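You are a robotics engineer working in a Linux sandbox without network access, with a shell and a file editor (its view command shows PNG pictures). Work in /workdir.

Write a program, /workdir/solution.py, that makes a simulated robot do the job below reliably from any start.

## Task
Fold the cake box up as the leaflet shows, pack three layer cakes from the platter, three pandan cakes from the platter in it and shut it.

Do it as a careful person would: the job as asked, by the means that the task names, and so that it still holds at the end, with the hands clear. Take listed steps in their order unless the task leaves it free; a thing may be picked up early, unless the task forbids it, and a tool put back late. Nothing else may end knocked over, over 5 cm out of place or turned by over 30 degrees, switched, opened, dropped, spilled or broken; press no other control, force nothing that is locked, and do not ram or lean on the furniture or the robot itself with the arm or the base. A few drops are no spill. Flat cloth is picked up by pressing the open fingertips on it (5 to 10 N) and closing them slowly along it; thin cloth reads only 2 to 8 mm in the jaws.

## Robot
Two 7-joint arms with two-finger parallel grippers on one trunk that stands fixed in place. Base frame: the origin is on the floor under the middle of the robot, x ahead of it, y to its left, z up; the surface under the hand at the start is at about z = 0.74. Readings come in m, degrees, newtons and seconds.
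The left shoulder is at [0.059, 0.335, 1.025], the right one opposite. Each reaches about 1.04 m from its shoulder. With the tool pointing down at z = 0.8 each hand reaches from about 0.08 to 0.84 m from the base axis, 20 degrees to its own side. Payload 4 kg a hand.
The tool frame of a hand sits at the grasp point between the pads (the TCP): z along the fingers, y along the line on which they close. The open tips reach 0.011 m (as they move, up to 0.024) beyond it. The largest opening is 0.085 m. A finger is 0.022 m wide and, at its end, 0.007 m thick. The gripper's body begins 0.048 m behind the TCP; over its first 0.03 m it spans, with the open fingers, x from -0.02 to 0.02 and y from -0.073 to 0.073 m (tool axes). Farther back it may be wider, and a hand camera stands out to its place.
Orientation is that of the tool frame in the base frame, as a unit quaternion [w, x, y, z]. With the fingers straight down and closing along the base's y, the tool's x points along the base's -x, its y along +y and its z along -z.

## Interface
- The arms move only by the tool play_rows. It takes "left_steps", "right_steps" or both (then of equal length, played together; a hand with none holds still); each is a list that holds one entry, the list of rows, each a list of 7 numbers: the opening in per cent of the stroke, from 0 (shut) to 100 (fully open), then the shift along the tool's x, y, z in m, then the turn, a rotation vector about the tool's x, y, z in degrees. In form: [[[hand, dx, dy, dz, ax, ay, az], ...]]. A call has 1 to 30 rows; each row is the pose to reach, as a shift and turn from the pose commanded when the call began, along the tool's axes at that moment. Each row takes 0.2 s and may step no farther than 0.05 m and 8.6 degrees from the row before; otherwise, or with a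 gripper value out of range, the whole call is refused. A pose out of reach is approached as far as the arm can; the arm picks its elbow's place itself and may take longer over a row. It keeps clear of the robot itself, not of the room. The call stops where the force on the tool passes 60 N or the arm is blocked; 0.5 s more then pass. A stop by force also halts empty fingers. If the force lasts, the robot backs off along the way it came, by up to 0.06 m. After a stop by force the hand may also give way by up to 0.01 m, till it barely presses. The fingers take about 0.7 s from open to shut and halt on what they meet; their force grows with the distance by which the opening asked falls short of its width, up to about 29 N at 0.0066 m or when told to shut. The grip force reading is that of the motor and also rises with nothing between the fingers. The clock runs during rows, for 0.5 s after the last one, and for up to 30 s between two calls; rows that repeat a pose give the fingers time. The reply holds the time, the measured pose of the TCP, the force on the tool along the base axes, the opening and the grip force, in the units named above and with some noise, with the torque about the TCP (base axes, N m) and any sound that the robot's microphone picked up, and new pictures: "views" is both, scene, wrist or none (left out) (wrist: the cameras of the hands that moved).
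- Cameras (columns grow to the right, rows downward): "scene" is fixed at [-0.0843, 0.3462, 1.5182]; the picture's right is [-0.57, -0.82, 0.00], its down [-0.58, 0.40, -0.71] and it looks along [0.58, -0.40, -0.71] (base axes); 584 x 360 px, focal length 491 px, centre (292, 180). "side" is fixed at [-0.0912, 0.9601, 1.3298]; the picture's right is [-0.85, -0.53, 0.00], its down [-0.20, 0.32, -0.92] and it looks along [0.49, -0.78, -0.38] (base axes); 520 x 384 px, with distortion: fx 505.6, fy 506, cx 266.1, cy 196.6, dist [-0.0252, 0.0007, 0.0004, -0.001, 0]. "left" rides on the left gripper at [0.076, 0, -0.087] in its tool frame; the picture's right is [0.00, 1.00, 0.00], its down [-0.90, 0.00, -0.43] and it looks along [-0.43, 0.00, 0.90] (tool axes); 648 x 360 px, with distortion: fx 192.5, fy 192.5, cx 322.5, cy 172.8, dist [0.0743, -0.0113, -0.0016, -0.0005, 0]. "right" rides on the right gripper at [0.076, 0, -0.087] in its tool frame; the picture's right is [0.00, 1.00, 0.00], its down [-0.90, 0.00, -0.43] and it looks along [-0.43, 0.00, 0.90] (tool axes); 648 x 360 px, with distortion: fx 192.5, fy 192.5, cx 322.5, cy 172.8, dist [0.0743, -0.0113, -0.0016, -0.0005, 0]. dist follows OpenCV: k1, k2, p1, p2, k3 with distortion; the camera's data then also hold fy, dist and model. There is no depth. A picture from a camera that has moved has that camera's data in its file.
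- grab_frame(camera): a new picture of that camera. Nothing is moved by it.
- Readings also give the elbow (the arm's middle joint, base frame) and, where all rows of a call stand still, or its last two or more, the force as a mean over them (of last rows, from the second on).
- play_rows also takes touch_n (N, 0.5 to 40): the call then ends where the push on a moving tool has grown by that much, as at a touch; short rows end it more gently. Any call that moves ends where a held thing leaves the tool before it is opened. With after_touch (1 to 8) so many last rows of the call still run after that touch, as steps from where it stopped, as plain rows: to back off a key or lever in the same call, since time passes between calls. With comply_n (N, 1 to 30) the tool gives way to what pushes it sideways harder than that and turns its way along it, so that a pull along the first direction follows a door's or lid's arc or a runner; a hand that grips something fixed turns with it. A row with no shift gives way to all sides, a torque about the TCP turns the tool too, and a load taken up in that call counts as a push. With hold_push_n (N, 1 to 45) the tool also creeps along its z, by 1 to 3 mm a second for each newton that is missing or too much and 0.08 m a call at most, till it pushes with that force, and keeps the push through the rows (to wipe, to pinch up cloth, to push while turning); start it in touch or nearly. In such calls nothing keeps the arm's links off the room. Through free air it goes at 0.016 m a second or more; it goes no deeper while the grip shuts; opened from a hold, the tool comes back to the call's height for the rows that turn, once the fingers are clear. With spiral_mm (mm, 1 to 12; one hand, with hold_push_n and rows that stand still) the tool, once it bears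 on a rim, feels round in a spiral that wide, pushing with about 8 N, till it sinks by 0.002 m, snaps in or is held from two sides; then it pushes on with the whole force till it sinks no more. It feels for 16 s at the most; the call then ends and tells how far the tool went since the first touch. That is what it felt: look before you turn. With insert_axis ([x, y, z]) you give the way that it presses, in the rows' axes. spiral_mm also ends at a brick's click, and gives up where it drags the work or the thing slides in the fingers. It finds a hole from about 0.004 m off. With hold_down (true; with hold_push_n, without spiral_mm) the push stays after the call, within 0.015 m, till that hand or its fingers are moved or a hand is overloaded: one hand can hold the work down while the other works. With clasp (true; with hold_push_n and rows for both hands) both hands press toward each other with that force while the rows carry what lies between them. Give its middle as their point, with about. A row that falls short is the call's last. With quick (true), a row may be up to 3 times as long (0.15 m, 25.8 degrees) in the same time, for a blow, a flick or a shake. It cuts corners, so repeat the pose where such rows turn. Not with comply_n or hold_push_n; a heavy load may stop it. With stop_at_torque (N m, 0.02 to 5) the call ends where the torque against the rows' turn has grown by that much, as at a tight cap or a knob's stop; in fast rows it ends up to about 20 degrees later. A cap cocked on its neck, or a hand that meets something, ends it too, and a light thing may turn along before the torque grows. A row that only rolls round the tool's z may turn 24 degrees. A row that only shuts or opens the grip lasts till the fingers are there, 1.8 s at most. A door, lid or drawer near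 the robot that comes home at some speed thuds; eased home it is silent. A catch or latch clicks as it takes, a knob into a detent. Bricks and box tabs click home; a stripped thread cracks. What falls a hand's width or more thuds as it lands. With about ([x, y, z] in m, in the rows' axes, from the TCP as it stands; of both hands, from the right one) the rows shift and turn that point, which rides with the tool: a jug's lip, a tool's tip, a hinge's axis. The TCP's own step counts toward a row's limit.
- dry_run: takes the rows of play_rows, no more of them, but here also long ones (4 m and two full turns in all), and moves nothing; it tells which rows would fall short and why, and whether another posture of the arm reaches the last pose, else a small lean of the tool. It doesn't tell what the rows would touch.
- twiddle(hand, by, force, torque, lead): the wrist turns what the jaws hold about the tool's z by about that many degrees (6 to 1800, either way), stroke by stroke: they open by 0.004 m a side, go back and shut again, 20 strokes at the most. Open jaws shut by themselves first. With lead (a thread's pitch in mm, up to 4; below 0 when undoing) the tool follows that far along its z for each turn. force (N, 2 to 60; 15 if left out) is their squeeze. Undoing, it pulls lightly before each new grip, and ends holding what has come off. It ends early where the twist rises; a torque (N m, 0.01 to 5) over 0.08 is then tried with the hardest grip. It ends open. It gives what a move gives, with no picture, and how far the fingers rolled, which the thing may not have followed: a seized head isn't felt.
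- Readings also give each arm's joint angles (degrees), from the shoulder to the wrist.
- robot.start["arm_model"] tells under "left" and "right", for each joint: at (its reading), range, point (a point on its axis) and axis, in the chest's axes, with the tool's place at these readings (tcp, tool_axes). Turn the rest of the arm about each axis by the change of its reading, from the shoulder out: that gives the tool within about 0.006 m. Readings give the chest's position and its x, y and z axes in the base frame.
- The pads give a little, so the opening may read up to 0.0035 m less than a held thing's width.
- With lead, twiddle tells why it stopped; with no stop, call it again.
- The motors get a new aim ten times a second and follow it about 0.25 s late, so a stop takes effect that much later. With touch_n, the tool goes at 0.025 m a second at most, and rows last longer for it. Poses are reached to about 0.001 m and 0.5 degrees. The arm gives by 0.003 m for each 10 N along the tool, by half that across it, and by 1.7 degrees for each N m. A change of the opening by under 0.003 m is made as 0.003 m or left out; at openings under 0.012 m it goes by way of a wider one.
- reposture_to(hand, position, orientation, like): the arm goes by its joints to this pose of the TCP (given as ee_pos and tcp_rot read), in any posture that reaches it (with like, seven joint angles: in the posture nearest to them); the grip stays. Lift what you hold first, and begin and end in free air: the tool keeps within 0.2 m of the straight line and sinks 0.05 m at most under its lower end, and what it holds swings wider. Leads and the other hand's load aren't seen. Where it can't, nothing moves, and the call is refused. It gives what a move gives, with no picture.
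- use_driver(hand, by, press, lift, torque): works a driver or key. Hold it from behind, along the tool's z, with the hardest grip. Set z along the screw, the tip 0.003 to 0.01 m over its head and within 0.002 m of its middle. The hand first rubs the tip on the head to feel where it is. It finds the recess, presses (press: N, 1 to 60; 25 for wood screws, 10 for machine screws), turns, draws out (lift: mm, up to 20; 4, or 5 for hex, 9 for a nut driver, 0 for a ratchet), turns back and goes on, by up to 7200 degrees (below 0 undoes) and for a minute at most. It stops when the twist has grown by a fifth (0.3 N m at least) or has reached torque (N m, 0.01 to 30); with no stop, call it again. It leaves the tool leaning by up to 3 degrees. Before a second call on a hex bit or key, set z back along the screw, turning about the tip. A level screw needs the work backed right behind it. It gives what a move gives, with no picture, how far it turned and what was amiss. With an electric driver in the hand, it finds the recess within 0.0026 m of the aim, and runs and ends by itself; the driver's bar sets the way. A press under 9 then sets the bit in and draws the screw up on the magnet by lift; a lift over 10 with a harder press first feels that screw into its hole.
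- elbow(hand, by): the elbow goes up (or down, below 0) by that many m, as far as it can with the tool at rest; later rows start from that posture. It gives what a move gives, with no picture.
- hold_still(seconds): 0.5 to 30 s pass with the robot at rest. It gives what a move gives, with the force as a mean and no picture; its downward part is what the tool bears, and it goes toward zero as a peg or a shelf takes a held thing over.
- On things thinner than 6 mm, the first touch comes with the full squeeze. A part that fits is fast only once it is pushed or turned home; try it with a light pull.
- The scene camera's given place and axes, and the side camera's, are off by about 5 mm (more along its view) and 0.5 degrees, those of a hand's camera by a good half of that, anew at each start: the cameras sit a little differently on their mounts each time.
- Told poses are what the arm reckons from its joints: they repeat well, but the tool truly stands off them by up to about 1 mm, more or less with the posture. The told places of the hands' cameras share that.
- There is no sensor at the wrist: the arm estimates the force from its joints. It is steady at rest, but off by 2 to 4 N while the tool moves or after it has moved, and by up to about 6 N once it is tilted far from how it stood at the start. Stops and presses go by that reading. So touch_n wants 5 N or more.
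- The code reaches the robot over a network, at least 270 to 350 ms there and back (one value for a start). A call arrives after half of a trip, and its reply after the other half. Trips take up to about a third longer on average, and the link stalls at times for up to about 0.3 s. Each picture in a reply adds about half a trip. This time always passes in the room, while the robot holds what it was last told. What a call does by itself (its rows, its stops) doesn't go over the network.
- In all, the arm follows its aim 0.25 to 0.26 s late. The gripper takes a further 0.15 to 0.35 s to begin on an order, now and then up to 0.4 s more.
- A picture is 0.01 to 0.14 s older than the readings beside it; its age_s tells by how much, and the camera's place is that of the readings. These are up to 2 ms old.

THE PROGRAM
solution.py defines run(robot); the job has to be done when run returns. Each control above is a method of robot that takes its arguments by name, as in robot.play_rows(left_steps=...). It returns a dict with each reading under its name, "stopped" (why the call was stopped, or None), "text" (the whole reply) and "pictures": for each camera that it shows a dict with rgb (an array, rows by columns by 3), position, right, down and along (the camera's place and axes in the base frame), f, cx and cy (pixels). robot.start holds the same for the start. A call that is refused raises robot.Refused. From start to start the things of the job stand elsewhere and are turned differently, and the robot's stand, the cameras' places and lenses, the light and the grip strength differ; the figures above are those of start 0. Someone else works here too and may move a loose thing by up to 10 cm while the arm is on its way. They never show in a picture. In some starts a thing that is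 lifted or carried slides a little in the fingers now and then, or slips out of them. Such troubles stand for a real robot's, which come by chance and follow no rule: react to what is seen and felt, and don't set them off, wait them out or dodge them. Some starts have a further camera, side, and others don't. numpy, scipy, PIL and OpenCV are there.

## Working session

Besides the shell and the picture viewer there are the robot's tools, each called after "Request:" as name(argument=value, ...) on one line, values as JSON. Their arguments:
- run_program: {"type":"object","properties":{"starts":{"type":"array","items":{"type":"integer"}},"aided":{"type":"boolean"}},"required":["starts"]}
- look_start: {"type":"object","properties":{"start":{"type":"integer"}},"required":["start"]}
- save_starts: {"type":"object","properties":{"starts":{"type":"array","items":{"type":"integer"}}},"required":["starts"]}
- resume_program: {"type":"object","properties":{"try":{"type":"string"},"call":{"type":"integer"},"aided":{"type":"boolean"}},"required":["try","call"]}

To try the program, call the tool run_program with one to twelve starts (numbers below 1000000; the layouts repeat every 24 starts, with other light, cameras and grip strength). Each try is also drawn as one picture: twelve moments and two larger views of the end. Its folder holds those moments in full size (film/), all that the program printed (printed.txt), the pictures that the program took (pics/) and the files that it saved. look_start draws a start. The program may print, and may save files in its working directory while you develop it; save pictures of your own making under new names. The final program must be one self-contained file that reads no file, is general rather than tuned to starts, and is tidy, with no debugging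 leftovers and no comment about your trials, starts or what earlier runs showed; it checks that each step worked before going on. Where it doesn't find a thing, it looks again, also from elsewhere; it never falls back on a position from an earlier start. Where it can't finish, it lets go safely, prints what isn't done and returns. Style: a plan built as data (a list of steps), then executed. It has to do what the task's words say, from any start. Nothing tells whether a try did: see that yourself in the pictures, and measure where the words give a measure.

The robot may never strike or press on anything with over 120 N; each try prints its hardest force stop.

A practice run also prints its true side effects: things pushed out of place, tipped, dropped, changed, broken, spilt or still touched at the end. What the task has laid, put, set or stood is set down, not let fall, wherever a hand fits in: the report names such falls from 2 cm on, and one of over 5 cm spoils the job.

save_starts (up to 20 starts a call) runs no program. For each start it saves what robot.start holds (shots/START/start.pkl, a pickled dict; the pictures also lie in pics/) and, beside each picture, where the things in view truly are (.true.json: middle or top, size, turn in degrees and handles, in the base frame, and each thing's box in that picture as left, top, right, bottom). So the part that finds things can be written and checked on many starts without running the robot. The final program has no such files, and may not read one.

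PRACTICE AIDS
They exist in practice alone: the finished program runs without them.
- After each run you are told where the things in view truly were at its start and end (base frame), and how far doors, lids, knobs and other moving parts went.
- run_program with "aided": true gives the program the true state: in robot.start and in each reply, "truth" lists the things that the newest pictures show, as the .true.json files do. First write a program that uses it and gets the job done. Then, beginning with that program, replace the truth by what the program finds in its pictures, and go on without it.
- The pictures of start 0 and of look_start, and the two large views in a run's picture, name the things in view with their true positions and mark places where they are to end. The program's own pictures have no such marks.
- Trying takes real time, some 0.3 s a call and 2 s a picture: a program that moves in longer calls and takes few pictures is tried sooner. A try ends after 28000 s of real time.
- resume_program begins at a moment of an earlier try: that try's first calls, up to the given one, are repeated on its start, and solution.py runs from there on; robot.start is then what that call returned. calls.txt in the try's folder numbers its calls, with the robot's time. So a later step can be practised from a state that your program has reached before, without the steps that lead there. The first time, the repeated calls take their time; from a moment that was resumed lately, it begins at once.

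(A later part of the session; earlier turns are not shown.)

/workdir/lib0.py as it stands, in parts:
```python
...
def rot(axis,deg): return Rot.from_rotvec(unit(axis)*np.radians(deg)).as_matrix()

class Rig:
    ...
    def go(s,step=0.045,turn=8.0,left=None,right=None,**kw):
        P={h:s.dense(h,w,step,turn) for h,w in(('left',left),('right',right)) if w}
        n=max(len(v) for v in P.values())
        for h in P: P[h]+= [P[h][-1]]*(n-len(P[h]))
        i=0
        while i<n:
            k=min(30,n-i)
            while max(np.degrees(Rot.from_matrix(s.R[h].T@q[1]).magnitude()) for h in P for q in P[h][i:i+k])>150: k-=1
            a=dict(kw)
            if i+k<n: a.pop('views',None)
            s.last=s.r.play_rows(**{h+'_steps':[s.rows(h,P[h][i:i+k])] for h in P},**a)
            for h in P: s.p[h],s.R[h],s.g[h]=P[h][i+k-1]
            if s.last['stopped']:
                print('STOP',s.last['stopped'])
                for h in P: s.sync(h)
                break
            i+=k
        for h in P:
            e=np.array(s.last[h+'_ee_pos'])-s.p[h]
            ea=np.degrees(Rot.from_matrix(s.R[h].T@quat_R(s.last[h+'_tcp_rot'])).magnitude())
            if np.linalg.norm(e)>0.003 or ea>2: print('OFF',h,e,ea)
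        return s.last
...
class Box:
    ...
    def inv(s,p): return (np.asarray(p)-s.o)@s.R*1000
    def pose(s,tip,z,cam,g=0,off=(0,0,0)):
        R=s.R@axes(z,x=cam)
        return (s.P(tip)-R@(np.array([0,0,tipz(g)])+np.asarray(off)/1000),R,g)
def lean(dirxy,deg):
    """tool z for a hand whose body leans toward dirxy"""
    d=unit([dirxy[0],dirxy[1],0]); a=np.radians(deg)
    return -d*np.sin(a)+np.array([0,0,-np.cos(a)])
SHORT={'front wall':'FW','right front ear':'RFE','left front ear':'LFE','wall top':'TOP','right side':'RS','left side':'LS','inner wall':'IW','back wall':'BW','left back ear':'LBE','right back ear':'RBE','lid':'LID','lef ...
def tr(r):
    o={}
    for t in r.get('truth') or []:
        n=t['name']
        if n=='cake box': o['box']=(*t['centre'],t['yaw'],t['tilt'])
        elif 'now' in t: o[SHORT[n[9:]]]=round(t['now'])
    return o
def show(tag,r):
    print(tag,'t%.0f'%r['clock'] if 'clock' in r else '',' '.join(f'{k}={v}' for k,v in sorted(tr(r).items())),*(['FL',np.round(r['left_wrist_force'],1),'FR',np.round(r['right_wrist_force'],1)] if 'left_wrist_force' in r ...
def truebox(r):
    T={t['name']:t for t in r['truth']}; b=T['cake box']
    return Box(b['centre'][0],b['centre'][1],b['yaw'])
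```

View /workdir/runs/006_start0/film.png

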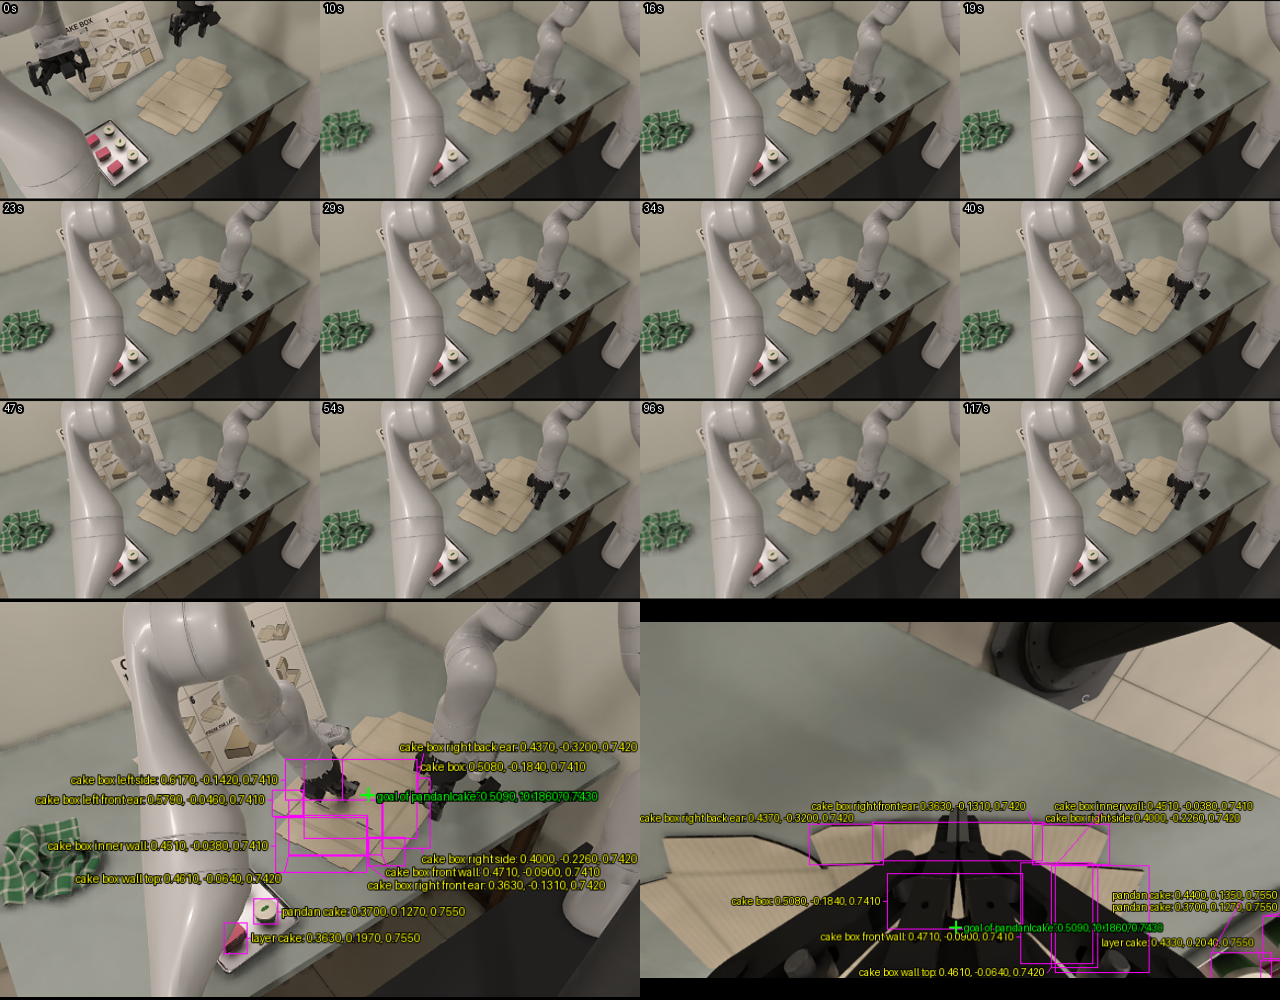

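```bash
cd /workdir; cat > e1.py <<'E'
def run(robot):
    g=Rig(robot)
    B=Box(0.507,-0.184,-158.7)
    zl=lean([-0.3,-1],25)
    V=lambda x,z: B.pose([x,0,z],[0,0,-1],[1,0,0],off=(-11,0,0))
    g.go(left=[B.pose([-10,-20,80],zl,[0,1,0])],right=[V(150,100)])
    r=g.go(left=[B.pose([-10,-20,15],zl,[0,1,0])],right=[V(148,10)])
    show('pre',r)
    for z in (8,6,4,2,0,-2):
        r=g.go(left=[B.pose([-10,-20,z],zl,[0,1,0])]*3,right=[V(148,0.1)]*3,step=0.004); show(f'z{z}',r)
    for x in (141,139,138,137):
        r=g.go(right=[V(x,0.1)]*2); show(f'x{x}',r); print(B.inv(np.array(r['right_ee_pos']))[0]-11)
    def arc(th,rad):
        a=np.radians(th); return V(91.5+rad*np.cos(a)+1.5*np.sin(a),1.5+rad*np.sin(a)-1.5)
    for th in (2,5,10,20,30,45):
        r=g.go(right=[arc(th,45.5-th/45)]*2,step=0.003); show(f'th{th}',r)
    r=g.go(right=[V(160,30)],views='scene'); show('rel',r)
    for th in (70,90,110,130,150):
        a=np.radians(th)
        r=g.go(right=[V(150,25),V(140,25)]+[V(91.5+38*np.cos(b)+1.5*np.sin(b),max(1.5+38*np.sin(b)-1.5*np.cos(b),0)) for b in np.radians(np.arange(60,th+1,10))],step=0.01); show(f'th{th}',r)
        r=g.go(right=[V(91.5+38*np.cos(b)+1.5*np.sin(b),max(1.5+38*np.sin(b)-1.5*np.cos(b),0)) for b in np.radians(np.arange(th,59,-10))]+[V(150,30)],step=0.01); show('rel',r)
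    for i in range(2):
        r=robot.hold_still(seconds=10); show('wait',r)
E
cat lib0.py e1.py > solution.py
```

```text
(no output)
```

Request:
run_program(starts=[0], aided=true)

```text
start 0: the program ran to its end; ended at 80 s after 31 calls; force stops 0; side effects: cake box is still touched; picture: runs/007_start0/film.png
truly, at the start (base frame, m): cake box middle [0.507, -0.184, 0.741], turned -159.0 degrees; layer cake middle [0.502, 0.212, 0.755], turned -82.0 degrees; cake box inside top [0.507, -0.185, 0.743], turned -159.0 degrees; layer cake middle [0.363, 0.197, 0.755], turned -80.0 degrees; layer cake middle [0.433, 0.204, 0.755], turned -89.0 degrees; pandan cake middle [0.37, 0.127, 0.755], turned -84.0 degrees; pandan cake middle [0.51, 0.142, 0.755], turned 16.0 degrees; pandan cake middle [0.44, 0.135, 0.755], turned -34.0 degrees; platter middle [0.436, 0.171, 0.746], turned -84.0 degrees; cake box front wall middle [0.47, -0.089, 0.741], turned to -0.0 degrees (shut 90.0, open 0.0); cake box right front ear middle [0.362, -0.13, 0.741], turned to -0.0 degrees (shut 90.0, open 0.0); cake box wall top middle [0.46, -0.064, 0.741], turned to -0.0 degrees (shut 90.0, open 0.0); cake box right side middle [0.399, -0.226, 0.741], turned to 0.0 degrees (shut 90.0, open 0.0); cake box inner wall middle [0.45, -0.038, 0.741], turned to 0.0 degrees (shut 90.0, open 0.0); cake box left front ear middle [0.578, -0.046, 0.741], turned to -0.0 degrees (shut 90.0, open 0.0); cake box back wall middle [0.544, -0.278, 0.741], turned to -0.0 degrees (shut 90.0, open 0.0)
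truly, at the end (base frame, m): cake box middle [0.508, -0.185, 0.741], turned -159.0 degrees; layer cake middle [0.502, 0.212, 0.755], turned -82.0 degrees; cake box inside top [0.509, -0.186, 0.743], turned -159.0 degrees; layer cake middle [0.363, 0.197, 0.755], turned -80.0 degrees; layer cake middle [0.433, 0.204, 0.755], turned -89.0 degrees; pandan cake middle [0.37, 0.127, 0.755], turned -84.0 degrees; pandan cake middle [0.51, 0.142, 0.755], turned 16.0 degrees; pandan cake middle [0.44, 0.135, 0.755], turned -34.0 degrees; cake box right side middle [0.4, -0.227, 0.742], turned to 1.2 degrees (shut 90.0, open 0.0); cake box front wall middle [0.472, -0.09, 0.742], turned to 0.0 degrees (shut 90.0, open 0.0); cake box wall top middle [0.462, -0.064, 0.742], turned to -0.0 degrees (shut 90.0, open 0.0); cake box left side middle [0.617, -0.143, 0.742], turned to 0.0 degrees (shut 90.0, open 0.0); cake box right front ear middle [0.363, -0.131, 0.742], turned to 0.0 degrees (shut 90.0, open 0.0); cake box right back ear middle [0.437, -0.321, 0.742], turned to 0.0 degrees (shut 90.0, open 0.0); cake box left front ear middle [0.579, -0.047, 0.742], turned to 0.0 degrees (shut 90.0, open 0.0); cake box inner wall middle [0.452, -0.039, 0.742], turned to -0.0 degrees (shut 90.0, open 0.0)
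truly, parts that move: cake box front wall turns from 90 (shut) to 0 (open) degrees: -0 at the start, -0 to -0 on the way, 0 at the end; cake box right front ear turns from 90 (shut) to 0 (open) degrees: -0 at the start, -0 to -0 on the way, 0 at the end; cake box wall top turns from 90 (shut) to 0 (open) degrees: -0 at the start, -0 to -0 on the way, -0 at the end; cake box right side turns from 90 (shut) to 0 (open) degrees: 0 at the start, 0 to 1.7 on the way, 1.2 at the end; cake box inner wall turns from 90 (shut) to 0 (open) degrees: 0 at the start, 0 to 0 on the way, -0 at the end; cake box left front ear turns from 90 (shut) to 0 (open) degrees: -0 at the start, -0 to -0 on the way, 0 at the end; cake box back wall turns from 90 (shut) to 0 (open) degrees: -0 at the start, -0 to -0 on the way, -0 at the end; cake box left side turns from 90 (shut) to 0 (open) degrees: 0 at the start, 0 to 0 on the way, 0 at the end
8.7886371856254
th2 t21 FW=0 IW=0 LFE=0 LS=0 RBE=0 RFE=0 RS=1 TOP=0 box=(0.508, -0.184, 0.741, -159.0, 0) FL [-1.9  2.9 10.7] FR [-3.6 -2.4 -1.7]
th5 t22 FW=0 IW=0 LFE=0 LS=0 RBE=0 RFE=0 RS=2 TOP=0 box=(0.508, -0.184, 0.741, -159.0, 0) FL [-1.8  2.8 10.7] FR [-3.5 -2.5 -1.1]
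th10 t23 FW=0 IW=0 LFE=0 LS=0 RBE=0 RFE=0 RS=1 TOP=0 box=(0.508, -0.184, 0.741, -159.0, 0) FL [-1.7  2.7 10.7] FR [-0.1 -1.4 -0.9]
th20 t25 FW=0 IW=0 LFE=0 LS=0 RBE=0 RFE=0 RS=1 TOP=0 box=(0.508, -0.184, 0.741, -159.0, 0) FL [-1.7  2.7 10.8] FR [ 0.7 -1.4 -0.8]
th30 t26 FW=0 IW=0 LFE=0 LS=0 RBE=0 RFE=0 RS=1 TOP=0 box=(0.508, -0.184, 0.741, -159.0, 0) FL [-1.6  2.7 10.7] FR [ 0.  -1.4 -0.9]
th45 t28 FW=0 IW=0 LFE=0 LS=0 RBE=0 RFE=0 RS=1 TOP=0 box=(0.508, -0.184, 0.741, -159.0, 0) FL [-1.5  2.6 10.6] FR [ 0.7 -1.3 -1.6]
rel t29 FW=0 IW=0 LFE=0 LS=0 RBE=0 RFE=0 RS=1 TOP=0 box=(0.508, -0.184, 0.741, -159.0, 0) FL [-1.8  2.5 10.8] FR [-0.5 -0.7 -0.9]
th70 t32 FW=0 IW=0 LFE=0 LS=0 RBE=0 RFE=0 RS=1 TOP=0 box=(0.508, -0.184, 0.741, -159.0, 0) FL [-1.7  2.6 10.5] FR [-0.2 -0.9 -1.2]
rel t34 FW=0 IW=0 LFE=0 LS=0 RBE=0 RFE=0 RS=1 TOP=0 box=(0.508, -0.184, 0.741, -159.0, 0) FL [-1.6  2.6 10.6] FR [ 0.1 -0.4 -1. ]
th90 t36 FW=0 IW=0 LFE=0 LS=0 RBE=0 RFE=0 RS=1 TOP=0 box=(0.508, -0.184, 0.741, -159.0, 0) FL [-1.4  2.4 10.7] FR [-0.3 -0.8 -0.5]
rel t39 FW=0 IW=0 LFE=0 LS=0 RBE=0 RFE=0 RS=1 TOP=0 box=(0.508, -0.185, 0.741, -159.0, 0) FL [-1.4  2.4 10.6] FR [ 0.7 -0.1  0.8]
th110 t42 FW=0 IW=0 LFE=0 LS=0 RBE=0 RFE=0 RS=1 TOP=0 box=(0.508, -0.185, 0.741, -159.0, 0) FL [-1.4  2.5 10.8] FR [-0.2 -0.2 -0.1]
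rel t44 FW=0 IW=0 LFE=0 LS=0 RBE=0 RFE=0 RS=1 TOP=0 box=(0.508, -0.185, 0.741, -159.0, 0) FL [-1.4  2.3 10.6] FR [-0.2  0.   0.3]
th130 t48 FW=0 IW=0 LFE=0 LS=0 RBE=0 RFE=0 RS=1 TOP=0 box=(0.508, -0.185, 0.741, -159.0, 0) FL [-1.2  2.2 10.5] FR [ 0.8 -0.2 -0.4]
rel t51 FW=0 IW=0 LFE=0 LS=0 RBE=0 RFE=0 RS=1 TOP=0 box=(0.508, -0.185, 0.741, -159.0, 0) FL [-1.2  2.2 10.6] FR [ 0.2 -0.9 -0.5]
th150 t54 FW=0 IW=0 LFE=0 LS=0 RBE=0 RFE=0 RS=1 TOP=0 box=(0.508, -0.185, 0.741, -159.0, 0) FL [-1.1  2.3 10.4] FR [-0.9  0.   0.5]
rel t58 FW=0 IW=0 LFE=0 LS=0 RBE=0 RFE=0 RS=1 TOP=0 box=(0.508, -0.185, 0.741, -159.0, 0) FL [-1.1  2.1 10.5] FR [ 1.3  0.3 -0.2]
wait t69 FW=0 IW=0 LFE=0 LS=0 RBE=0 RFE=0 RS=1 TOP=0 box=(0.508, -0.185, 0.741, -159.0, 0) FL [-1.2  2.1 10.4] FR [ 1.4  0.4 -0.3]
wait t80 FW=0 IW=0 LFE=0 LS=0 RBE=0 RFE=0 RS=1 TOP=0 box=(0.508, -0.185, 0.741, -159.0, 0) FL [-1.1  1.8 10.6] FR [ 1.5  0.5 -0.1]
```

```bash
cd /workdir; cat $(ls -d runs/*|tail -1)/printed.txt | sed 's/FW=.*RS=/RS=/' | head -28
```

```text
pre t6 RS=0 TOP=0 box=(0.507, -0.184, 0.741, -159.0, 0) FL [-0.6 -0.1 -2.7] FR [-1.  -0.7 -0.7]
z8 t7 RS=0 TOP=0 box=(0.507, -0.184, 0.741, -159.0, 0) FL [ 0.3  0.7 -1.3] FR [-0.7 -0.3 -0.2]
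z6 t9 RS=0 TOP=0 box=(0.507, -0.184, 0.741, -159.0, 0) FL [ 0.2 -0.1  0.3] FR [-0.7 -0.6 -0.1]
OFF left [-0.0005 -0.0003  0.0031] 0.16454808621662198
z4 t10 RS=0 TOP=0 box=(0.507, -0.184, 0.741, -159.0, 0) FL [-0.8  1.   4. ] FR [-0.9 -0.3  0. ]
OFF left [-0.0005 -0.0003  0.0051] 0.16454808621662198
z2 t12 RS=0 TOP=0 box=(0.507, -0.184, 0.741, -159.0, 0) FL [-1.3  1.7  5.6] FR [-0.9 -0.4 -0.2]
OFF left [-0.0005 -0.0003  0.007 ] 0.1848066231223753
z0 t13 RS=0 TOP=0 box=(0.507, -0.184, 0.741, -159.0, 0) FL [-2.3  2.8  8.4] FR [-0.7 -0.3 -0.1]
OFF left [-0.0004 -0.0004  0.0089] 0.28688170028101534
z-2 t15 RS=0 TOP=0 box=(0.507, -0.184, 0.741, -159.0, 0) FL [-3.2  3.6 11.5] FR [-0.9 -0.4 -0.1]
x141 t16 RS=0 TOP=0 box=(0.507, -0.184, 0.741, -159.0, 0) FL [-3.2  3.6 11.5] FR [-1.6 -0.1 -0.4]
141.31529711620908
x139 t17 RS=0 TOP=0 box=(0.507, -0.184, 0.741, -159.0, 0) FL [-3.2  3.5 11.5] FR [-1.6 -1.5 -0.7]
139.72032841321092
x138 t18 RS=0 TOP=0 box=(0.507, -0.184, 0.741, -159.0, 0) FL [-2.4  3.2 11.1] FR [-3.3 -2.8  0. ]
139.36345816856004
x137 t19 RS=0 TOP=0 box=(0.508, -0.184, 0.741, -159.0, 0) FL [-2.   3.1 10.8] FR [-3.9 -3.6 -0.1]
138.7886371856254
th2 t21 RS=1 TOP=0 box=(0.508, -0.184, 0.741, -159.0, 0) FL [-1.9  2.9 10.7] FR [-3.6 -2.4 -1.7]
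th5 t22 RS=2 TOP=0 box=(0.508, -0.184, 0.741, -159.0, 0) FL [-1.8  2.8 10.7] FR [-3.5 -2.5 -1.1]
th10 t23 RS=1 TOP=0 box=(0.508, -0.184, 0.741, -159.0, 0) FL [-1.7  2.7 10.7] FR [-0.1 -1.4 -0.9]
th20 t25 RS=1 TOP=0 box=(0.508, -0.184, 0.741, -159.0, 0) FL [-1.7  2.7 10.8] FR [ 0.7 -1.4 -0.8]
th30 t26 RS=1 TOP=0 box=(0.508, -0.184, 0.741, -159.0, 0) FL [-1.6  2.7 10.7] FR [ 0.  -1.4 -0.9]
th45 t28 RS=1 TOP=0 box=(0.508, -0.184, 0.741, -159.0, 0) FL [-1.5  2.6 10.6] FR [ 0.7 -1.3 -1.6]
rel t29 RS=1 TOP=0 box=(0.508, -0.184, 0.741, -159.0, 0) FL [-1.8  2.5 10.8] FR [-0.5 -0.7 -0.9]
th70 t32 RS=1 TOP=0 box=(0.508, -0.184, 0.741, -159.0, 0) FL [-1.7  2.6 10.5] FR [-0.2 -0.9 -1.2]
rel t34 RS=1 TOP=0 box=(0.508, -0.184, 0.741, -159.0, 0) FL [-1.6  2.6 10.6] FR [ 0.1 -0.4 -1. ]
```

```bash
cd /workdir; cat >> lib0.py <<'E'
def brief(tag,r,*keys):
    t=tr(r); T={SHORT[x['name'][9:]]:x['now'] for x in r.get('truth') or [] if 'now' in x}
    print(tag,' '.join(f'{k}={T.get(k)}' for k in keys),t.get('box'),*(['FL',np.round(r['left_wrist_force'],1),'FR',np.round(r['right_wrist_force'],1)] if 'left_wrist_force' in r else []))
E
sed -i "s/            if np.linalg.norm(e)>0.003 or ea>2: print/            if np.linalg.norm(e)>0.02 or ea>4: print/" lib0.py
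cat > e1.py <<'E'
def run(robot):
    g=Rig(robot)
    B=Box(0.507,-0.184,-158.7)
    zl=lean([-0.3,-1],20)
    V=lambda x,z: B.pose([x,0,z],[0,0,-1],[1,0,0],off=(-11,0,0))
    g.go(left=[B.pose([0,-10,80],zl,[0,1,0])],right=[V(150,100)])
    r=g.go(left=[B.pose([0,-10,15],zl,[0,1,0])],right=[V(148,10)])
    r=g.go(left=[B.pose([0,-10,-12],zl,[0,1,0])],right=[V(148,0.1)],step=0.004,views='scene'); brief('hold',r,'RS')
    for x in (136,133,130):
        g.go(right=[V(150,10),V(148,0)],step=0.005)
        r=g.go(right=[V(x,0)],step=0.002); brief(f'x{x}',r,'RS')
        for z in (1,2,3,4,6,9):
            r=g.go(right=[V(x,z)],step=0.0004); brief(f' z{z} {B.inv(np.array(r["right_ee_pos"]))-[11,0,24.3]}',r,'RS')
        r=g.go(right=[V(150,10)],step=0.005); brief('rel',r,'RS')
E
cat lib0.py e1.py > solution.py
```

```text
(no output)
```

Request:
run_program(starts=[0], aided=true)

```text
start 0: the program ran to its end; ended at 55 s after 30 calls; force stops 0; side effects: cake box is still touched; picture: runs/008_start0/film.png
truly, at the start (base frame, m): cake box middle [0.507, -0.184, 0.741], turned -159.0 degrees; layer cake middle [0.502, 0.212, 0.755], turned -82.0 degrees; cake box inside top [0.507, -0.185, 0.743], turned -159.0 degrees; layer cake middle [0.363, 0.197, 0.755], turned -80.0 degrees; layer cake middle [0.433, 0.204, 0.755], turned -89.0 degrees; pandan cake middle [0.37, 0.127, 0.755], turned -84.0 degrees; pandan cake middle [0.51, 0.142, 0.755], turned 16.0 degrees; pandan cake middle [0.44, 0.135, 0.755], turned -34.0 degrees; platter middle [0.436, 0.171, 0.746], turned -84.0 degrees; cake box front wall middle [0.47, -0.089, 0.741], turned to -0.0 degrees (shut 90.0, open 0.0); cake box right front ear middle [0.362, -0.13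, 0.741], turned to -0.0 degrees (shut 90.0, open 0.0); cake box wall top middle [0.46, -0.064, 0.741], turned to -0.0 degrees (shut 90.0, open 0.0); cake box right side middle [0.399, -0.226, 0.741], turned to 0.0 degrees (shut 90.0, open 0.0); cake box inner wall middle [0.45, -0.038, 0.741], turned to 0.0 degrees (shut 90.0, open 0.0); cake box left front ear middle [0.578, -0.046, 0.741], turned to -0.0 degrees (shut 90.0, open 0.0); cake box back wall middle [0.544, -0.278, 0.741], turned to -0.0 degrees (shut 90.0, open 0.0)
truly, at the end (base frame, m): cake box middle [0.512, -0.186, 0.741], turned -159.0 degrees; layer cake middle [0.502, 0.212, 0.755], turned -82.0 degrees; cake box inside top [0.512, -0.188, 0.743], turned -159.0 degrees; layer cake middle [0.363, 0.197, 0.755], turned -80.0 degrees; layer cake middle [0.433, 0.204, 0.755], turned -89.0 degrees; pandan cake middle [0.37, 0.127, 0.755], turned -84.0 degrees; pandan cake middle [0.51, 0.142, 0.755], turned 16.0 degrees; pandan cake middle [0.44, 0.135, 0.755], turned -34.0 degrees; cake box right side middle [0.403, -0.228, 0.742], turned to 0.3 degrees (shut 90.0, open 0.0); cake box front wall middle [0.474, -0.092, 0.742], turned to 0.0 degrees (shut 90.0, open 0.0); cake box right front ear middle [0.366, -0.133, 0.742], turned to 0.0 degrees (shut 90.0, open 0.0); cake box wall top middle [0.464, -0.066, 0.742], turned to -0.0 degrees (shut 90.0, open 0.0); cake box left side middle [0.62, -0.144, 0.742], turned to 0.0 degrees (shut 90.0, open 0.0); cake box right back ear middle [0.44, -0.322, 0.742], turned to 0.0 degrees (shut 90.0, open 0.0); cake box back wall middle [0.549, -0.28, 0.741], turned to 0.0 degrees (shut 90.0, open 0.0); cake box inner wall middle [0.454, -0.04, 0.742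], turned to -0.0 degrees (shut 90.0, open 0.0)
truly, parts that move: cake box front wall turns from 90 (shut) to 0 (open) degrees: -0 at the start, -0 to -0 on the way, 0 at the end; cake box right front ear turns from 90 (shut) to 0 (open) degrees: -0 at the start, -0 to -0 on the way, 0 at the end; cake box wall top turns from 90 (shut) to 0 (open) degrees: -0 at the start, -0 to -0 on the way, -0 at the end; cake box right side turns from 90 (shut) to 0 (open) degrees: 0 at the start, 0 to 7.9 on the way, 0.3 at the end; cake box inner wall turns from 90 (shut) to 0 (open) degrees: 0 at the start, 0 to 0 on the way, -0 at the end; cake box left front ear turns from 90 (shut) to 0 (open) degrees: -0 at the start, -0 to -0 on the way, -0 at the end; cake box back wall turns from 90 (shut) to 0 (open) degrees: -0 at the start, -0 to -0 on the way, 0 at the end; cake box left side turns from 90 (shut) to 0 (open) degrees: 0 at the start, 0 to 0 on the way, 0 at the end
 24.2] FR [-3.  -1.4  0.4]
 z1 [138.6023  -0.0464   0.4   ] RS=0.0 (0.508, -0.185, 0.741, -159.0, 0) FL [-3.5  7.9 24.1] FR [-3.1 -1.8  0.5]
 z2 [138.8613   0.0673   1.5   ] RS=1.2 (0.508, -0.185, 0.741, -159.0, 0) FL [-3.2  7.8 24. ] FR [-1.9 -1.9 -1.3]
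 z3 [138.6228  -0.2691   2.2   ] RS=1.6 (0.508, -0.186, 0.741, -159.0, 0) FL [-3.2  7.5 24.1] FR [-2.4 -1.6 -0.6]
 z4 [138.4886   0.2126   3.6   ] RS=1.8 (0.509, -0.186, 0.741, -159.0, 0) FL [-2.9  7.2 24. ] FR [-3.2 -1.8 -1. ]
 z6 [136.2462  -0.3084   6.3   ] RS=1.2 (0.509, -0.186, 0.741, -159.0, 0) FL [-2.9  7.1 23.9] FR [ 0.4 -0.5 -1.3]
 z9 [136.0756   0.0801   9.8   ] RS=1.2 (0.509, -0.186, 0.741, -159.0, 0) FL [-2.8  7.3 24. ] FR [ 0.7 -0.5 -0.9]
rel RS=1.2 (0.509, -0.186, 0.741, -159.0, 0) FL [-2.8  7.3 23.7] FR [ 0.3  0.  -0.6]
x133 RS=0.2 (0.509, -0.186, 0.741, -159.0, 0) FL [-1.9  6.8 23.3] FR [-6.2 -2.7  0.2]
 z1 [138.0796   0.2647   0.3   ] RS=0.5 (0.509, -0.186, 0.741, -159.0, 0) FL [-1.7  6.8 23.4] FR [-5.3 -3.5 -0.9]
 z2 [137.6343   0.2237   1.5   ] RS=2.0 (0.509, -0.186, 0.741, -159.0, 0) FL [-1.6  6.9 23.1] FR [-5.2 -3.9 -0.8]
 z3 [137.5411   0.26     1.5   ] RS=2.1 (0.509, -0.186, 0.741, -159.0, 0) FL [-1.6  6.7 23.2] FR [-5.  -3.6 -0.9]
 z4 [137.6501   0.5395   2.5   ] RS=3.2 (0.509, -0.186, 0.741, -159.0, 0) FL [-1.6  6.7 23.1] FR [-4.9 -3.7 -2. ]
 z6 [137.3911   0.4258   4.8   ] RS=5.8 (0.51, -0.186, 0.741, -159.0, 0) FL [-1.3  6.4 23.1] FR [-4.5 -3.6 -2.3]
 z9 [132.7199  -0.5436   9.2   ] RS=0.3 (0.51, -0.186, 0.741, -159.0, 0) FL [-1.3  6.4 23.1] FR [-0.7 -0.8 -0.1]
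rel RS=0.3 (0.51, -0.186, 0.741, -159.0, 0) FL [-1.2  6.6 23.2] FR [ 0.1 -0.4  0.1]
x130 RS=0.0 (0.511, -0.186, 0.741, -159.0, 0) FL [ 0.  6. 22.] FR [-9.6 -2.6  2.6]
 z1 [136.112    0.1732   0.1   ] RS=0.0 (0.511, -0.186, 0.741, -159.0, 0) FL [ 0.3  5.9 22.1] FR [-7.9 -3.4  0. ]
 z2 [136.0188   0.2096   0.9   ] RS=1.0 (0.511, -0.186, 0.741, -159.0, 0) FL [ 0.3  6.  22.1] FR [-7.8 -3.6 -0.2]
 z3 [135.8688   0.3754   1.5   ] RS=1.8 (0.511, -0.186, 0.741, -159.0, 0) FL [ 0.2  5.9 21.9] FR [-7.5 -3.6 -0.7]
 z4 [135.8688   0.3754   2.9   ] RS=3.3 (0.511, -0.186, 0.741, -159.0, 0) FL [ 0.5  6.  22.1] FR [-7.2 -3.7 -0.9]
 z6 [135.6461   0.3549   4.5   ] RS=5.2 (0.511, -0.186, 0.741, -159.0, 0) FL [ 0.5  5.6 21.7] FR [-7.1 -3.6 -1.2]
 z9 [135.2166   0.6297   7.    ] RS=7.9 (0.511, -0.186, 0.741, -159.0, 0) FL [ 0.6  5.8 21.7] FR [-6.4 -3.4 -1.9]
rel RS=0.3 (0.512, -0.186, 0.741, -159.0, 0) FL [ 0.6  5.6 21.9] FR [-1.2  0.1  0.1]
```

```bash
cd /workdir; cat $(ls -d runs/*|tail -1)/printed.txt | head -8
```

```text
hold RS=0.0 (0.508, -0.185, 0.741, -159.0, 0) FL [-3.8  8.3 24.2] FR [-0.5 -0.4  0.2]
x136 RS=0.0 (0.508, -0.185, 0.741, -159.0, 0) FL [-3.7  7.9 24.2] FR [-3.  -1.4  0.4]
 z1 [138.6023  -0.0464   0.4   ] RS=0.0 (0.508, -0.185, 0.741, -159.0, 0) FL [-3.5  7.9 24.1] FR [-3.1 -1.8  0.5]
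 z2 [138.8613   0.0673   1.5   ] RS=1.2 (0.508, -0.185, 0.741, -159.0, 0) FL [-3.2  7.8 24. ] FR [-1.9 -1.9 -1.3]
 z3 [138.6228  -0.2691   2.2   ] RS=1.6 (0.508, -0.186, 0.741, -159.0, 0) FL [-3.2  7.5 24.1] FR [-2.4 -1.6 -0.6]
 z4 [138.4886   0.2126   3.6   ] RS=1.8 (0.509, -0.186, 0.741, -159.0, 0) FL [-2.9  7.2 24. ] FR [-3.2 -1.8 -1. ]
 z6 [136.2462  -0.3084   6.3   ] RS=1.2 (0.509, -0.186, 0.741, -159.0, 0) FL [-2.9  7.1 23.9] FR [ 0.4 -0.5 -1.3]
 z9 [136.0756   0.0801   9.8   ] RS=1.2 (0.509, -0.186, 0.741, -159.0, 0) FL [-2.8  7.3 24. ] FR [ 0.7 -0.5 -0.9]
```

```bash
cd /workdir; cat > e1.py <<'E'
def run(robot):
    g=Rig(robot)
    B=Box(0.507,-0.184,-158.7)
    zl=lean([-0.3,-1],20)
    V=lambda x,z: B.pose([x,0,z],[0,0,-1],[1,0,0],off=(-11,0,0))
    g.go(left=[B.pose([0,-10,80],zl,[0,1,0])],right=[V(150,100)])
    r=g.go(left=[B.pose([0,-10,15],zl,[0,1,0])],right=[V(148,10)])
    r=g.go(left=[B.pose([0,-10,-14],zl,[0,1,0])],right=[V(145,0)],step=0.004,views='scene'); brief('hold',r,'RS')
    def arc(th,rad):
        a=np.radians(th); return V(91.5+49*np.cos(a)+1.5*np.sin(a)-rad,49*np.sin(a))
    r=g.go(right=[V(130,0)]+[arc(t,11) for t in (5,10,15,20)],step=0.002); brief('20',r,'RS')
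    r=g.go(right=[arc(t,11) for t in (25,30)],step=0.003); brief('30',r,'RS')
    r=g.go(right=[arc(t,9) for t in (35,40)],step=0.003); brief('40',r,'RS')
    r=g.go(right=[V(160,30)],views='scene'); brief('rel',r,'RS')
    B=truebox(r); B.R=rot([0,0,1],-158.7)
    for th in (70,90,110,130,150):
        r=g.go(right=[V(150,8),V(140,8),V(130,20)]+[V(91.5+38*np.cos(b)+1.5*np.sin(b),max(1.5+38*np.sin(b)-1.5*np.cos(b),0)) for b in np.radians(np.arange(60,th+1,10))],step=0.01); brief(f'th{th}',r,'RS')
        r=g.go(right=[V(91.5+38*np.cos(b)+1.5*np.sin(b),max(1.5+38*np.sin(b)-1.5*np.cos(b),0)) for b in np.radians(np.arange(th,59,-10))]+[V(150,30)],step=0.01); brief('rel',r,'RS')
    for i in range(2):
        r=robot.hold_still(seconds=10); brief('wait',r,'RS')
E
cat lib0.py e1.py > solution.py
```

```text
(no output)
```

Request:
run_program(starts=[0], aided=true)

```text
start 0: the program ran to its end; ended at 72 s after 19 calls; force stops 0; side effects: cake box is still touched; picture: runs/009_start0/film.png
truly, at the start (base frame, m): cake box middle [0.507, -0.184, 0.741], turned -159.0 degrees; layer cake middle [0.502, 0.212, 0.755], turned -82.0 degrees; cake box inside top [0.507, -0.185, 0.743], turned -159.0 degrees; layer cake middle [0.363, 0.197, 0.755], turned -80.0 degrees; layer cake middle [0.433, 0.204, 0.755], turned -89.0 degrees; pandan cake middle [0.37, 0.127, 0.755], turned -84.0 degrees; pandan cake middle [0.51, 0.142, 0.755], turned 16.0 degrees; pandan cake middle [0.44, 0.135, 0.755], turned -34.0 degrees; platter middle [0.436, 0.171, 0.746], turned -84.0 degrees; cake box front wall middle [0.47, -0.089, 0.741], turned to -0.0 degrees (shut 90.0, open 0.0); cake box right front ear middle [0.362, -0.13, 0.741], turned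 to -0.0 degrees (shut 90.0, open 0.0); cake box wall top middle [0.46, -0.064, 0.741], turned to -0.0 degrees (shut 90.0, open 0.0); cake box right side middle [0.399, -0.226, 0.741], turned to 0.0 degrees (shut 90.0, open 0.0); cake box inner wall middle [0.45, -0.038, 0.741], turned to 0.0 degrees (shut 90.0, open 0.0); cake box left front ear middle [0.578, -0.046, 0.741], turned to -0.0 degrees (shut 90.0, open 0.0); cake box back wall middle [0.544, -0.278, 0.741], turned to -0.0 degrees (shut 90.0, open 0.0)
truly, at the end (base frame, m): cake box middle [0.512, -0.186, 0.741], turned -159.0 degrees; layer cake middle [0.502, 0.212, 0.755], turned -82.0 degrees; cake box inside top [0.512, -0.188, 0.743], turned -159.0 degrees; layer cake middle [0.363, 0.197, 0.755], turned -80.0 degrees; layer cake middle [0.433, 0.204, 0.755], turned -89.0 degrees; pandan cake middle [0.37, 0.127, 0.755], turned -84.0 degrees; pandan cake middle [0.51, 0.142, 0.755], turned 16.0 degrees; pandan cake middle [0.44, 0.135, 0.755], turned -34.0 degrees; cake box right side middle [0.403, -0.229, 0.741], turned to 0.0 degrees (shut 90.0, open 0.0); cake box front wall middle [0.475, -0.092, 0.742], turned to 0.0 degrees (shut 90.0, open 0.0); cake box wall top middle [0.465, -0.066, 0.742], turned to -0.0 degrees (shut 90.0, open 0.0); cake box left side middle [0.62, -0.144, 0.742], turned to 0.0 degrees (shut 90.0, open 0.0); cake box back wall middle [0.548, -0.281, 0.741], turned to 0.0 degrees (shut 90.0, open 0.0); cake box right back ear middle [0.44, -0.322, 0.742], turned to 0.0 degrees (shut 90.0, open 0.0); cake box right front ear middle [0.367, -0.133, 0.742], turned to 0.0 degrees (shut 90.0, open 0.0); cake box inner wall middle [0.455, -0.041, 0.742], turned to -0.0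 degrees (shut 90.0, open 0.0)
truly, parts that move: cake box front wall turns from 90 (shut) to 0 (open) degrees: -0 at the start, -0 to -0 on the way, 0 at the end; cake box right front ear turns from 90 (shut) to 0 (open) degrees: -0 at the start, -0 to -0 on the way, 0 at the end; cake box wall top turns from 90 (shut) to 0 (open) degrees: -0 at the start, -0 to -0 on the way, -0 at the end; cake box right side turns from 90 (shut) to 0 (open) degrees: 0 at the start, 0 to 0 on the way, 0 at the end; cake box inner wall turns from 90 (shut) to 0 (open) degrees: 0 at the start, 0 to 0 on the way, -0 at the end; cake box left front ear turns from 90 (shut) to 0 (open) degrees: -0 at the start, -0 to -0 on the way, -0 at the end; cake box back wall turns from 90 (shut) to 0 (open) degrees: -0 at the start, -0 to -0 on the way, 0 at the end; cake box left side turns from 90 (shut) to 0 (open) degrees: 0 at the start, 0 to 0 on the way, 0 at the end
OFF left [ 0.0016 -0.0017  0.02  ] 0.550382767122418
hold RS=0.0 (0.508, -0.185, 0.741, -159.0, 0) FL [-3.9  7.9 25.4] FR [-0.8 -0.5  0.2]
20 RS=-0.0 (0.511, -0.186, 0.741, -159.0, 0) FL [-1.7  5.3 23.4] FR [-0.5 -1.3 -0.6]
30 RS=-0.0 (0.511, -0.186, 0.741, -159.0, 0) FL [-1.6  5.  23.6] FR [-0.7 -0.9 -1.7]
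40 RS=0.0 (0.511, -0.186, 0.741, -159.0, 0) FL [-1.6  5.1 23.4] FR [-1.4 -0.4 -1.6]
rel RS=0.0 (0.511, -0.186, 0.741, -159.0, 0) FL [-2.5  6.3 25.3] FR [-0.1 -0.7 -1.7]
th70 RS=0.0 (0.511, -0.186, 0.741, -159.0, 0) FL [-2.5  5.8 25. ] FR [ 0.4 -0.4 -1.3]
rel RS=0.0 (0.511, -0.186, 0.741, -159.0, 0) FL [-2.6  5.9 25.2] FR [ 0.5 -0.7 -0.4]
th90 RS=0.0 (0.511, -0.186, 0.741, -159.0, 0) FL [-2.3  5.7 24.9] FR [ 0.  -0.9  0.3]
rel RS=0.0 (0.512, -0.186, 0.741, -159.0, 0) FL [-2.1  5.6 25. ] FR [ 0.   0.3 -1.3]
th110 RS=0.0 (0.512, -0.186, 0.741, -159.0, 0) FL [-2.1  5.4 24.8] FR [-0.2 -0.8 -0.8]
rel RS=0.0 (0.512, -0.186, 0.741, -159.0, 0) FL [-2.1  5.5 24.9] FR [ 1.1 -1.2 -0.8]
th130 RS=0.0 (0.512, -0.186, 0.741, -159.0, 0) FL [-2.   5.3 24.8] FR [-0.2  0.2  0.8]
rel RS=0.0 (0.512, -0.186, 0.741, -159.0, 0) FL [-1.8  5.1 24.8] FR [ 1.2 -0.5 -0.3]
th150 RS=0.0 (0.512, -0.186, 0.741, -159.0, 0) FL [-1.8  4.8 24.7] FR [-0.9 -1.1  0.9]
rel RS=0.0 (0.512, -0.186, 0.741, -159.0, 0) FL [-1.8  5.  24.5] FR [ 0.  -0.2  0.4]
wait RS=0.0 (0.512, -0.186, 0.741, -159.0, 0) FL [-1.6  4.7 24.4] FR [0.3 0.2 0.4]
wait RS=0.0 (0.512, -0.186, 0.741, -159.0, 0) FL [-1.6  4.3 24.8] FR [0.2 0.4 0.4]
```

```bash
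cd /workdir; cat > e1.py <<'E'
def run(robot):
    g=Rig(robot)
    B=Box(0.507,-0.184,-158.7)
    zl=lean([-0.3,-1],20)
    V=lambda x,z: B.pose([x,0,z],[0,0,-1],[1,0,0],off=(-11,0,0))
    g.go(left=[B.pose([0,-10,80],zl,[0,1,0])],right=[V(150,100)])
    r=g.go(left=[B.pose([0,-10,15],zl,[0,1,0])],right=[V(148,10)])
    r=g.go(left=[B.pose([0,-10,-14],zl,[0,1,0])],right=[V(145,0)],step=0.004,views='scene'); brief('hold',r,'RS')
    tip=lambda r: B.inv(np.array(r["right_ee_pos"]))-[11,0,24.3]
    e=139.5
    for d,st in ((10,0.002),(10,0.001),(10,0.0005),(6,0.002),(6,0.001),(6,0.0005)):
        g.go(right=[V(e+8,10),V(e+6,0)],step=0.005)
        r=g.go(right=[V(e-d,0)],step=0.002); brief(f'd{d} st{st} {tip(r)}',r,'RS'); e=tip(r)[0]
        r=g.go(right=[V(e-d,5)],step=st); brief(f'   {tip(r)}',r,'RS')
        r=g.go(right=[V(e-d-1,10)],step=st); brief(f'   {tip(r)}',r,'RS')
        r=g.go(right=[V(e+8,10)],step=0.005); brief(f'   rel',r,'RS')
E
cat lib0.py e1.py > solution.py
```

```text
(no output)
```

Request:
run_program(starts=[0], aided=true)

```text
start 0: the program ran to its end; ended at 67 s after 33 calls; force stops 0; side effects: cake box is still touched; picture: runs/010_start0/film.png
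truly, at the start (base frame, m): cake box middle [0.507, -0.184, 0.741], turned -159.0 degrees; layer cake middle [0.502, 0.212, 0.755], turned -82.0 degrees; cake box inside top [0.507, -0.185, 0.743], turned -159.0 degrees; layer cake middle [0.363, 0.197, 0.755], turned -80.0 degrees; layer cake middle [0.433, 0.204, 0.755], turned -89.0 degrees; pandan cake middle [0.37, 0.127, 0.755], turned -84.0 degrees; pandan cake middle [0.51, 0.142, 0.755], turned 16.0 degrees; pandan cake middle [0.44, 0.135, 0.755], turned -34.0 degrees; platter middle [0.436, 0.171, 0.746], turned -84.0 degrees; cake box front wall middle [0.47, -0.089, 0.741], turned to -0.0 degrees (shut 90.0, open 0.0); cake box right front ear middle [0.362, -0.13, 0.741], turned to -0.0 degrees (shut 90.0, open 0.0); cake box wall top middle [0.46, -0.064, 0.741], turned to -0.0 degrees (shut 90.0, open 0.0); cake box right side middle [0.399, -0.226, 0.741], turned to 0.0 degrees (shut 90.0, open 0.0); cake box inner wall middle [0.45, -0.038, 0.741], turned to 0.0 degrees (shut 90.0, open 0.0); cake box left front ear middle [0.578, -0.046, 0.741], turned to -0.0 degrees (shut 90.0, open 0.0); cake box back wall middle [0.544, -0.278, 0.741], turned to -0.0 degrees (shut 90.0, open 0.0)
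truly, at the end (base frame, m): cake box middle [0.517, -0.185, 0.741], turned -159.0 degrees; layer cake middle [0.502, 0.212, 0.755], turned -82.0 degrees; cake box inside top [0.517, -0.187, 0.743], turned -159.0 degrees; layer cake middle [0.363, 0.197, 0.755], turned -80.0 degrees; layer cake middle [0.433, 0.204, 0.755], turned -89.0 degrees; pandan cake middle [0.37, 0.127, 0.755], turned -84.0 degrees; pandan cake middle [0.51, 0.142, 0.755], turned 16.0 degrees; pandan cake middle [0.44, 0.135, 0.755], turned -34.0 degrees; cake box right side middle [0.409, -0.228, 0.742], turned to 0.1 degrees (shut 90.0, open 0.0); cake box front wall middle [0.48, -0.091, 0.742], turned to 0.0 degrees (shut 90.0, open 0.0); cake box right front ear middle [0.371, -0.132, 0.742], turned to 0.0 degrees (shut 90.0, open 0.0); cake box wall top middle [0.47, -0.065, 0.742], turned to -0.0 degrees (shut 90.0, open 0.0); cake box right back ear middle [0.446, -0.321, 0.742], turned to 0.0 degrees (shut 90.0, open 0.0); cake box left side middle [0.625, -0.143, 0.742], turned to 0.0 degrees (shut 90.0, open 0.0); cake box back wall middle [0.554, -0.28, 0.741], turned to 0.0 degrees (shut 90.0, open 0.0); cake box inner wall middle [0.46, -0.04, 0.742], turned to -0.0 degrees (shut 90.0, open 0.0)
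truly, parts that move: cake box front wall turns from 90 (shut) to 0 (open) degrees: -0 at the start, -0 to 0.1 on the way, 0 at the end; cake box right front ear turns from 90 (shut) to 0 (open) degrees: -0 at the start, -0 to -0 on the way, 0 at the end; cake box wall top turns from 90 (shut) to 0 (open) degrees: -0 at the start, -0 to -0 on the way, -0 at the end; cake box right side turns from 90 (shut) to 0 (open) degrees: 0 at the start, 0 to 9.5 on the way, 0.1 at the end; cake box inner wall turns from 90 (shut) to 0 (open) degrees: 0 at the start, 0 to 0 on the way, -0 at the end; cake box left front ear turns from 90 (shut) to 0 (open) degrees: -0 at the start, -0 to -0 on the way, -0 at the end; cake box back wall turns from 90 (shut) to 0 (open) degrees: -0 at the start, -0 to -0 on the way, 0 at the end; cake box left side turns from 90 (shut) to 0 (open) degrees: 0 at the start, 0 to 0 on the way, 0 at the end
.4669   1.0972   3.8   ] RS=3.6 (0.514, -0.185, 0.741, -159.0, 0) FL [ 0.3  5.5 24.3] FR [-7.6 -4.7 -1.4]
   [132.4831   1.0514   8.2   ] RS=8.9 (0.514, -0.185, 0.741, -159.0, 0) FL [ 0.6  5.6 24.3] FR [-8.7 -6.4 -2.2]
   rel RS=0.2 (0.514, -0.185, 0.741, -159.0, 0) FL [ 0.4  5.5 24.5] FR [ 1.  -0.9 -1.9]
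d10 st0.001 [133.4242  -0.3888   0.6   ] RS=-0.0 (0.514, -0.185, 0.741, -159.0, 0) FL [ 0.7  5.4 24.2] FR [-8.6 -3.9  1.9]
   [131.6903   0.3945   2.8   ] RS=2.8 (0.515, -0.185, 0.741, -159.0, 0) FL [ 1.4  5.  24. ] FR [-8.3 -5.1 -1.8]
   [130.9086   0.592    8.    ] RS=8.4 (0.516, -0.185, 0.741, -159.0, 0) FL [ 1.9  4.7 23.7] FR [-8.7 -6.  -2.5]
   rel RS=0.3 (0.516, -0.185, 0.741, -159.0, 0) FL [ 2.1  4.6 23.3] FR [ 0.1 -0.7 -1.1]
d10 st0.0005 [131.5813   0.115   -0.    ] RS=-0.0 (0.516, -0.185, 0.741, -159.0, 0) FL [ 2.   4.6 23.4] FR [-10.8  -5.6   3.6]
   [131.0428   0.1103   2.8   ] RS=2.9 (0.516, -0.185, 0.741, -159.0, 0) FL [ 2.7  4.6 23.5] FR [-10.4  -7.   -1.5]
   [129.7021   0.5257   7.6   ] RS=8.8 (0.517, -0.185, 0.741, -159.0, 0) FL [ 3.2  4.3 23.3] FR [-11.   -5.9  -2. ]
   rel RS=0.2 (0.517, -0.185, 0.741, -159.0, 0) FL [ 3.1  4.3 23.2] FR [ 0.1 -0.2  0.6]
d6 st0.002 [130.8407  -0.1329   0.3   ] RS=-0.0 (0.517, -0.185, 0.741, -159.0, 0) FL [ 3.   4.2 23.1] FR [-7.  -1.8  2.2]
   [130.7112  -0.1897   3.3   ] RS=3.8 (0.517, -0.185, 0.741, -159.0, 0) FL [ 3.3  4.3 23.2] FR [-6.5 -2.3 -1.5]
   [129.9864  -0.1218   7.7   ] RS=8.6 (0.517, -0.185, 0.741, -159.0, 0) FL [ 3.2  4.3 23.2] FR [-7.3 -2.3 -2.4]
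   rel RS=0.3 (0.517, -0.185, 0.741, -159.0, 0) FL [ 3.3  4.2 23.2] FR [-0.2 -0.5  0.8]
d6 st0.001 [130.7317  -0.4124   0.1   ] RS=-0.0 (0.517, -0.185, 0.741, -159.0, 0) FL [ 3.2  4.  23.1] FR [-8.2 -3.9  3.8]
   [130.5454  -0.3397   3.4   ] RS=3.9 (0.517, -0.185, 0.741, -159.0, 0) FL [ 3.5  4.  22.9] FR [-7.3 -3.6 -0.8]
   [130.0227  -0.0286   7.7   ] RS=9.1 (0.517, -0.185, 0.741, -159.0, 0) FL [ 3.3  3.9 23.1] FR [-8.7 -2.3 -1.7]
   rel RS=0.2 (0.517, -0.185, 0.741, -159.0, 0) FL [ 3.   4.2 23.2] FR [ 0.6  0.  -0.3]
d6 st0.0005 [130.6338   0.1624  -0.2   ] RS=-0.0 (0.517, -0.185, 0.741, -159.0, 0) FL [ 3.4  4.1 23.1] FR [-7.  -2.9  2.9]
   [130.5975   0.0693   3.3   ] RS=3.8 (0.517, -0.185, 0.741, -159.0, 0) FL [ 3.3  4.  23.1] FR [-5.8 -3.  -1.3]
   [129.8727   0.1372   8.3   ] RS=9.5 (0.517, -0.185, 0.741, -159.0, 0) FL [ 3.4  4.1 23.1] FR [-8.8 -1.2 -1.8]
   rel RS=0.1 (0.517, -0.185, 0.741, -159.0, 0) FL [ 3.4  3.9 23.2] FR [ 0.3 -0.5  0.4]
```

```bash
cd /workdir; cat $(ls -d runs/*|tail -1)/printed.txt | head -10
```

```text
hold RS=0.0 (0.508, -0.185, 0.741, -159.0, 0) FL [-5.3  9.  26.2] FR [-0.8 -0.3  0.3]
d10 st0.002 [135.7914   0.7275  -0.    ] RS=-0.0 (0.511, -0.186, 0.741, -159.0, 0) FL [-1.3  6.4 25.6] FR [-7.9 -6.1  3.5]
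   [133.4669   1.0972   3.8   ] RS=3.6 (0.514, -0.185, 0.741, -159.0, 0) FL [ 0.3  5.5 24.3] FR [-7.6 -4.7 -1.4]
   [132.4831   1.0514   8.2   ] RS=8.9 (0.514, -0.185, 0.741, -159.0, 0) FL [ 0.6  5.6 24.3] FR [-8.7 -6.4 -2.2]
   rel RS=0.2 (0.514, -0.185, 0.741, -159.0, 0) FL [ 0.4  5.5 24.5] FR [ 1.  -0.9 -1.9]
d10 st0.001 [133.4242  -0.3888   0.6   ] RS=-0.0 (0.514, -0.185, 0.741, -159.0, 0) FL [ 0.7  5.4 24.2] FR [-8.6 -3.9  1.9]
   [131.6903   0.3945   2.8   ] RS=2.8 (0.515, -0.185, 0.741, -159.0, 0) FL [ 1.4  5.  24. ] FR [-8.3 -5.1 -1.8]
   [130.9086   0.592    8.    ] RS=8.4 (0.516, -0.185, 0.741, -159.0, 0) FL [ 1.9  4.7 23.7] FR [-8.7 -6.  -2.5]
   rel RS=0.3 (0.516, -0.185, 0.741, -159.0, 0) FL [ 2.1  4.6 23.3] FR [ 0.1 -0.7 -1.1]
d10 st0.0005 [131.5813   0.115   -0.    ] RS=-0.0 (0.516, -0.185, 0.741, -159.0, 0) FL [ 2.   4.6 23.4] FR [-10.8  -5.6   3.6]
```

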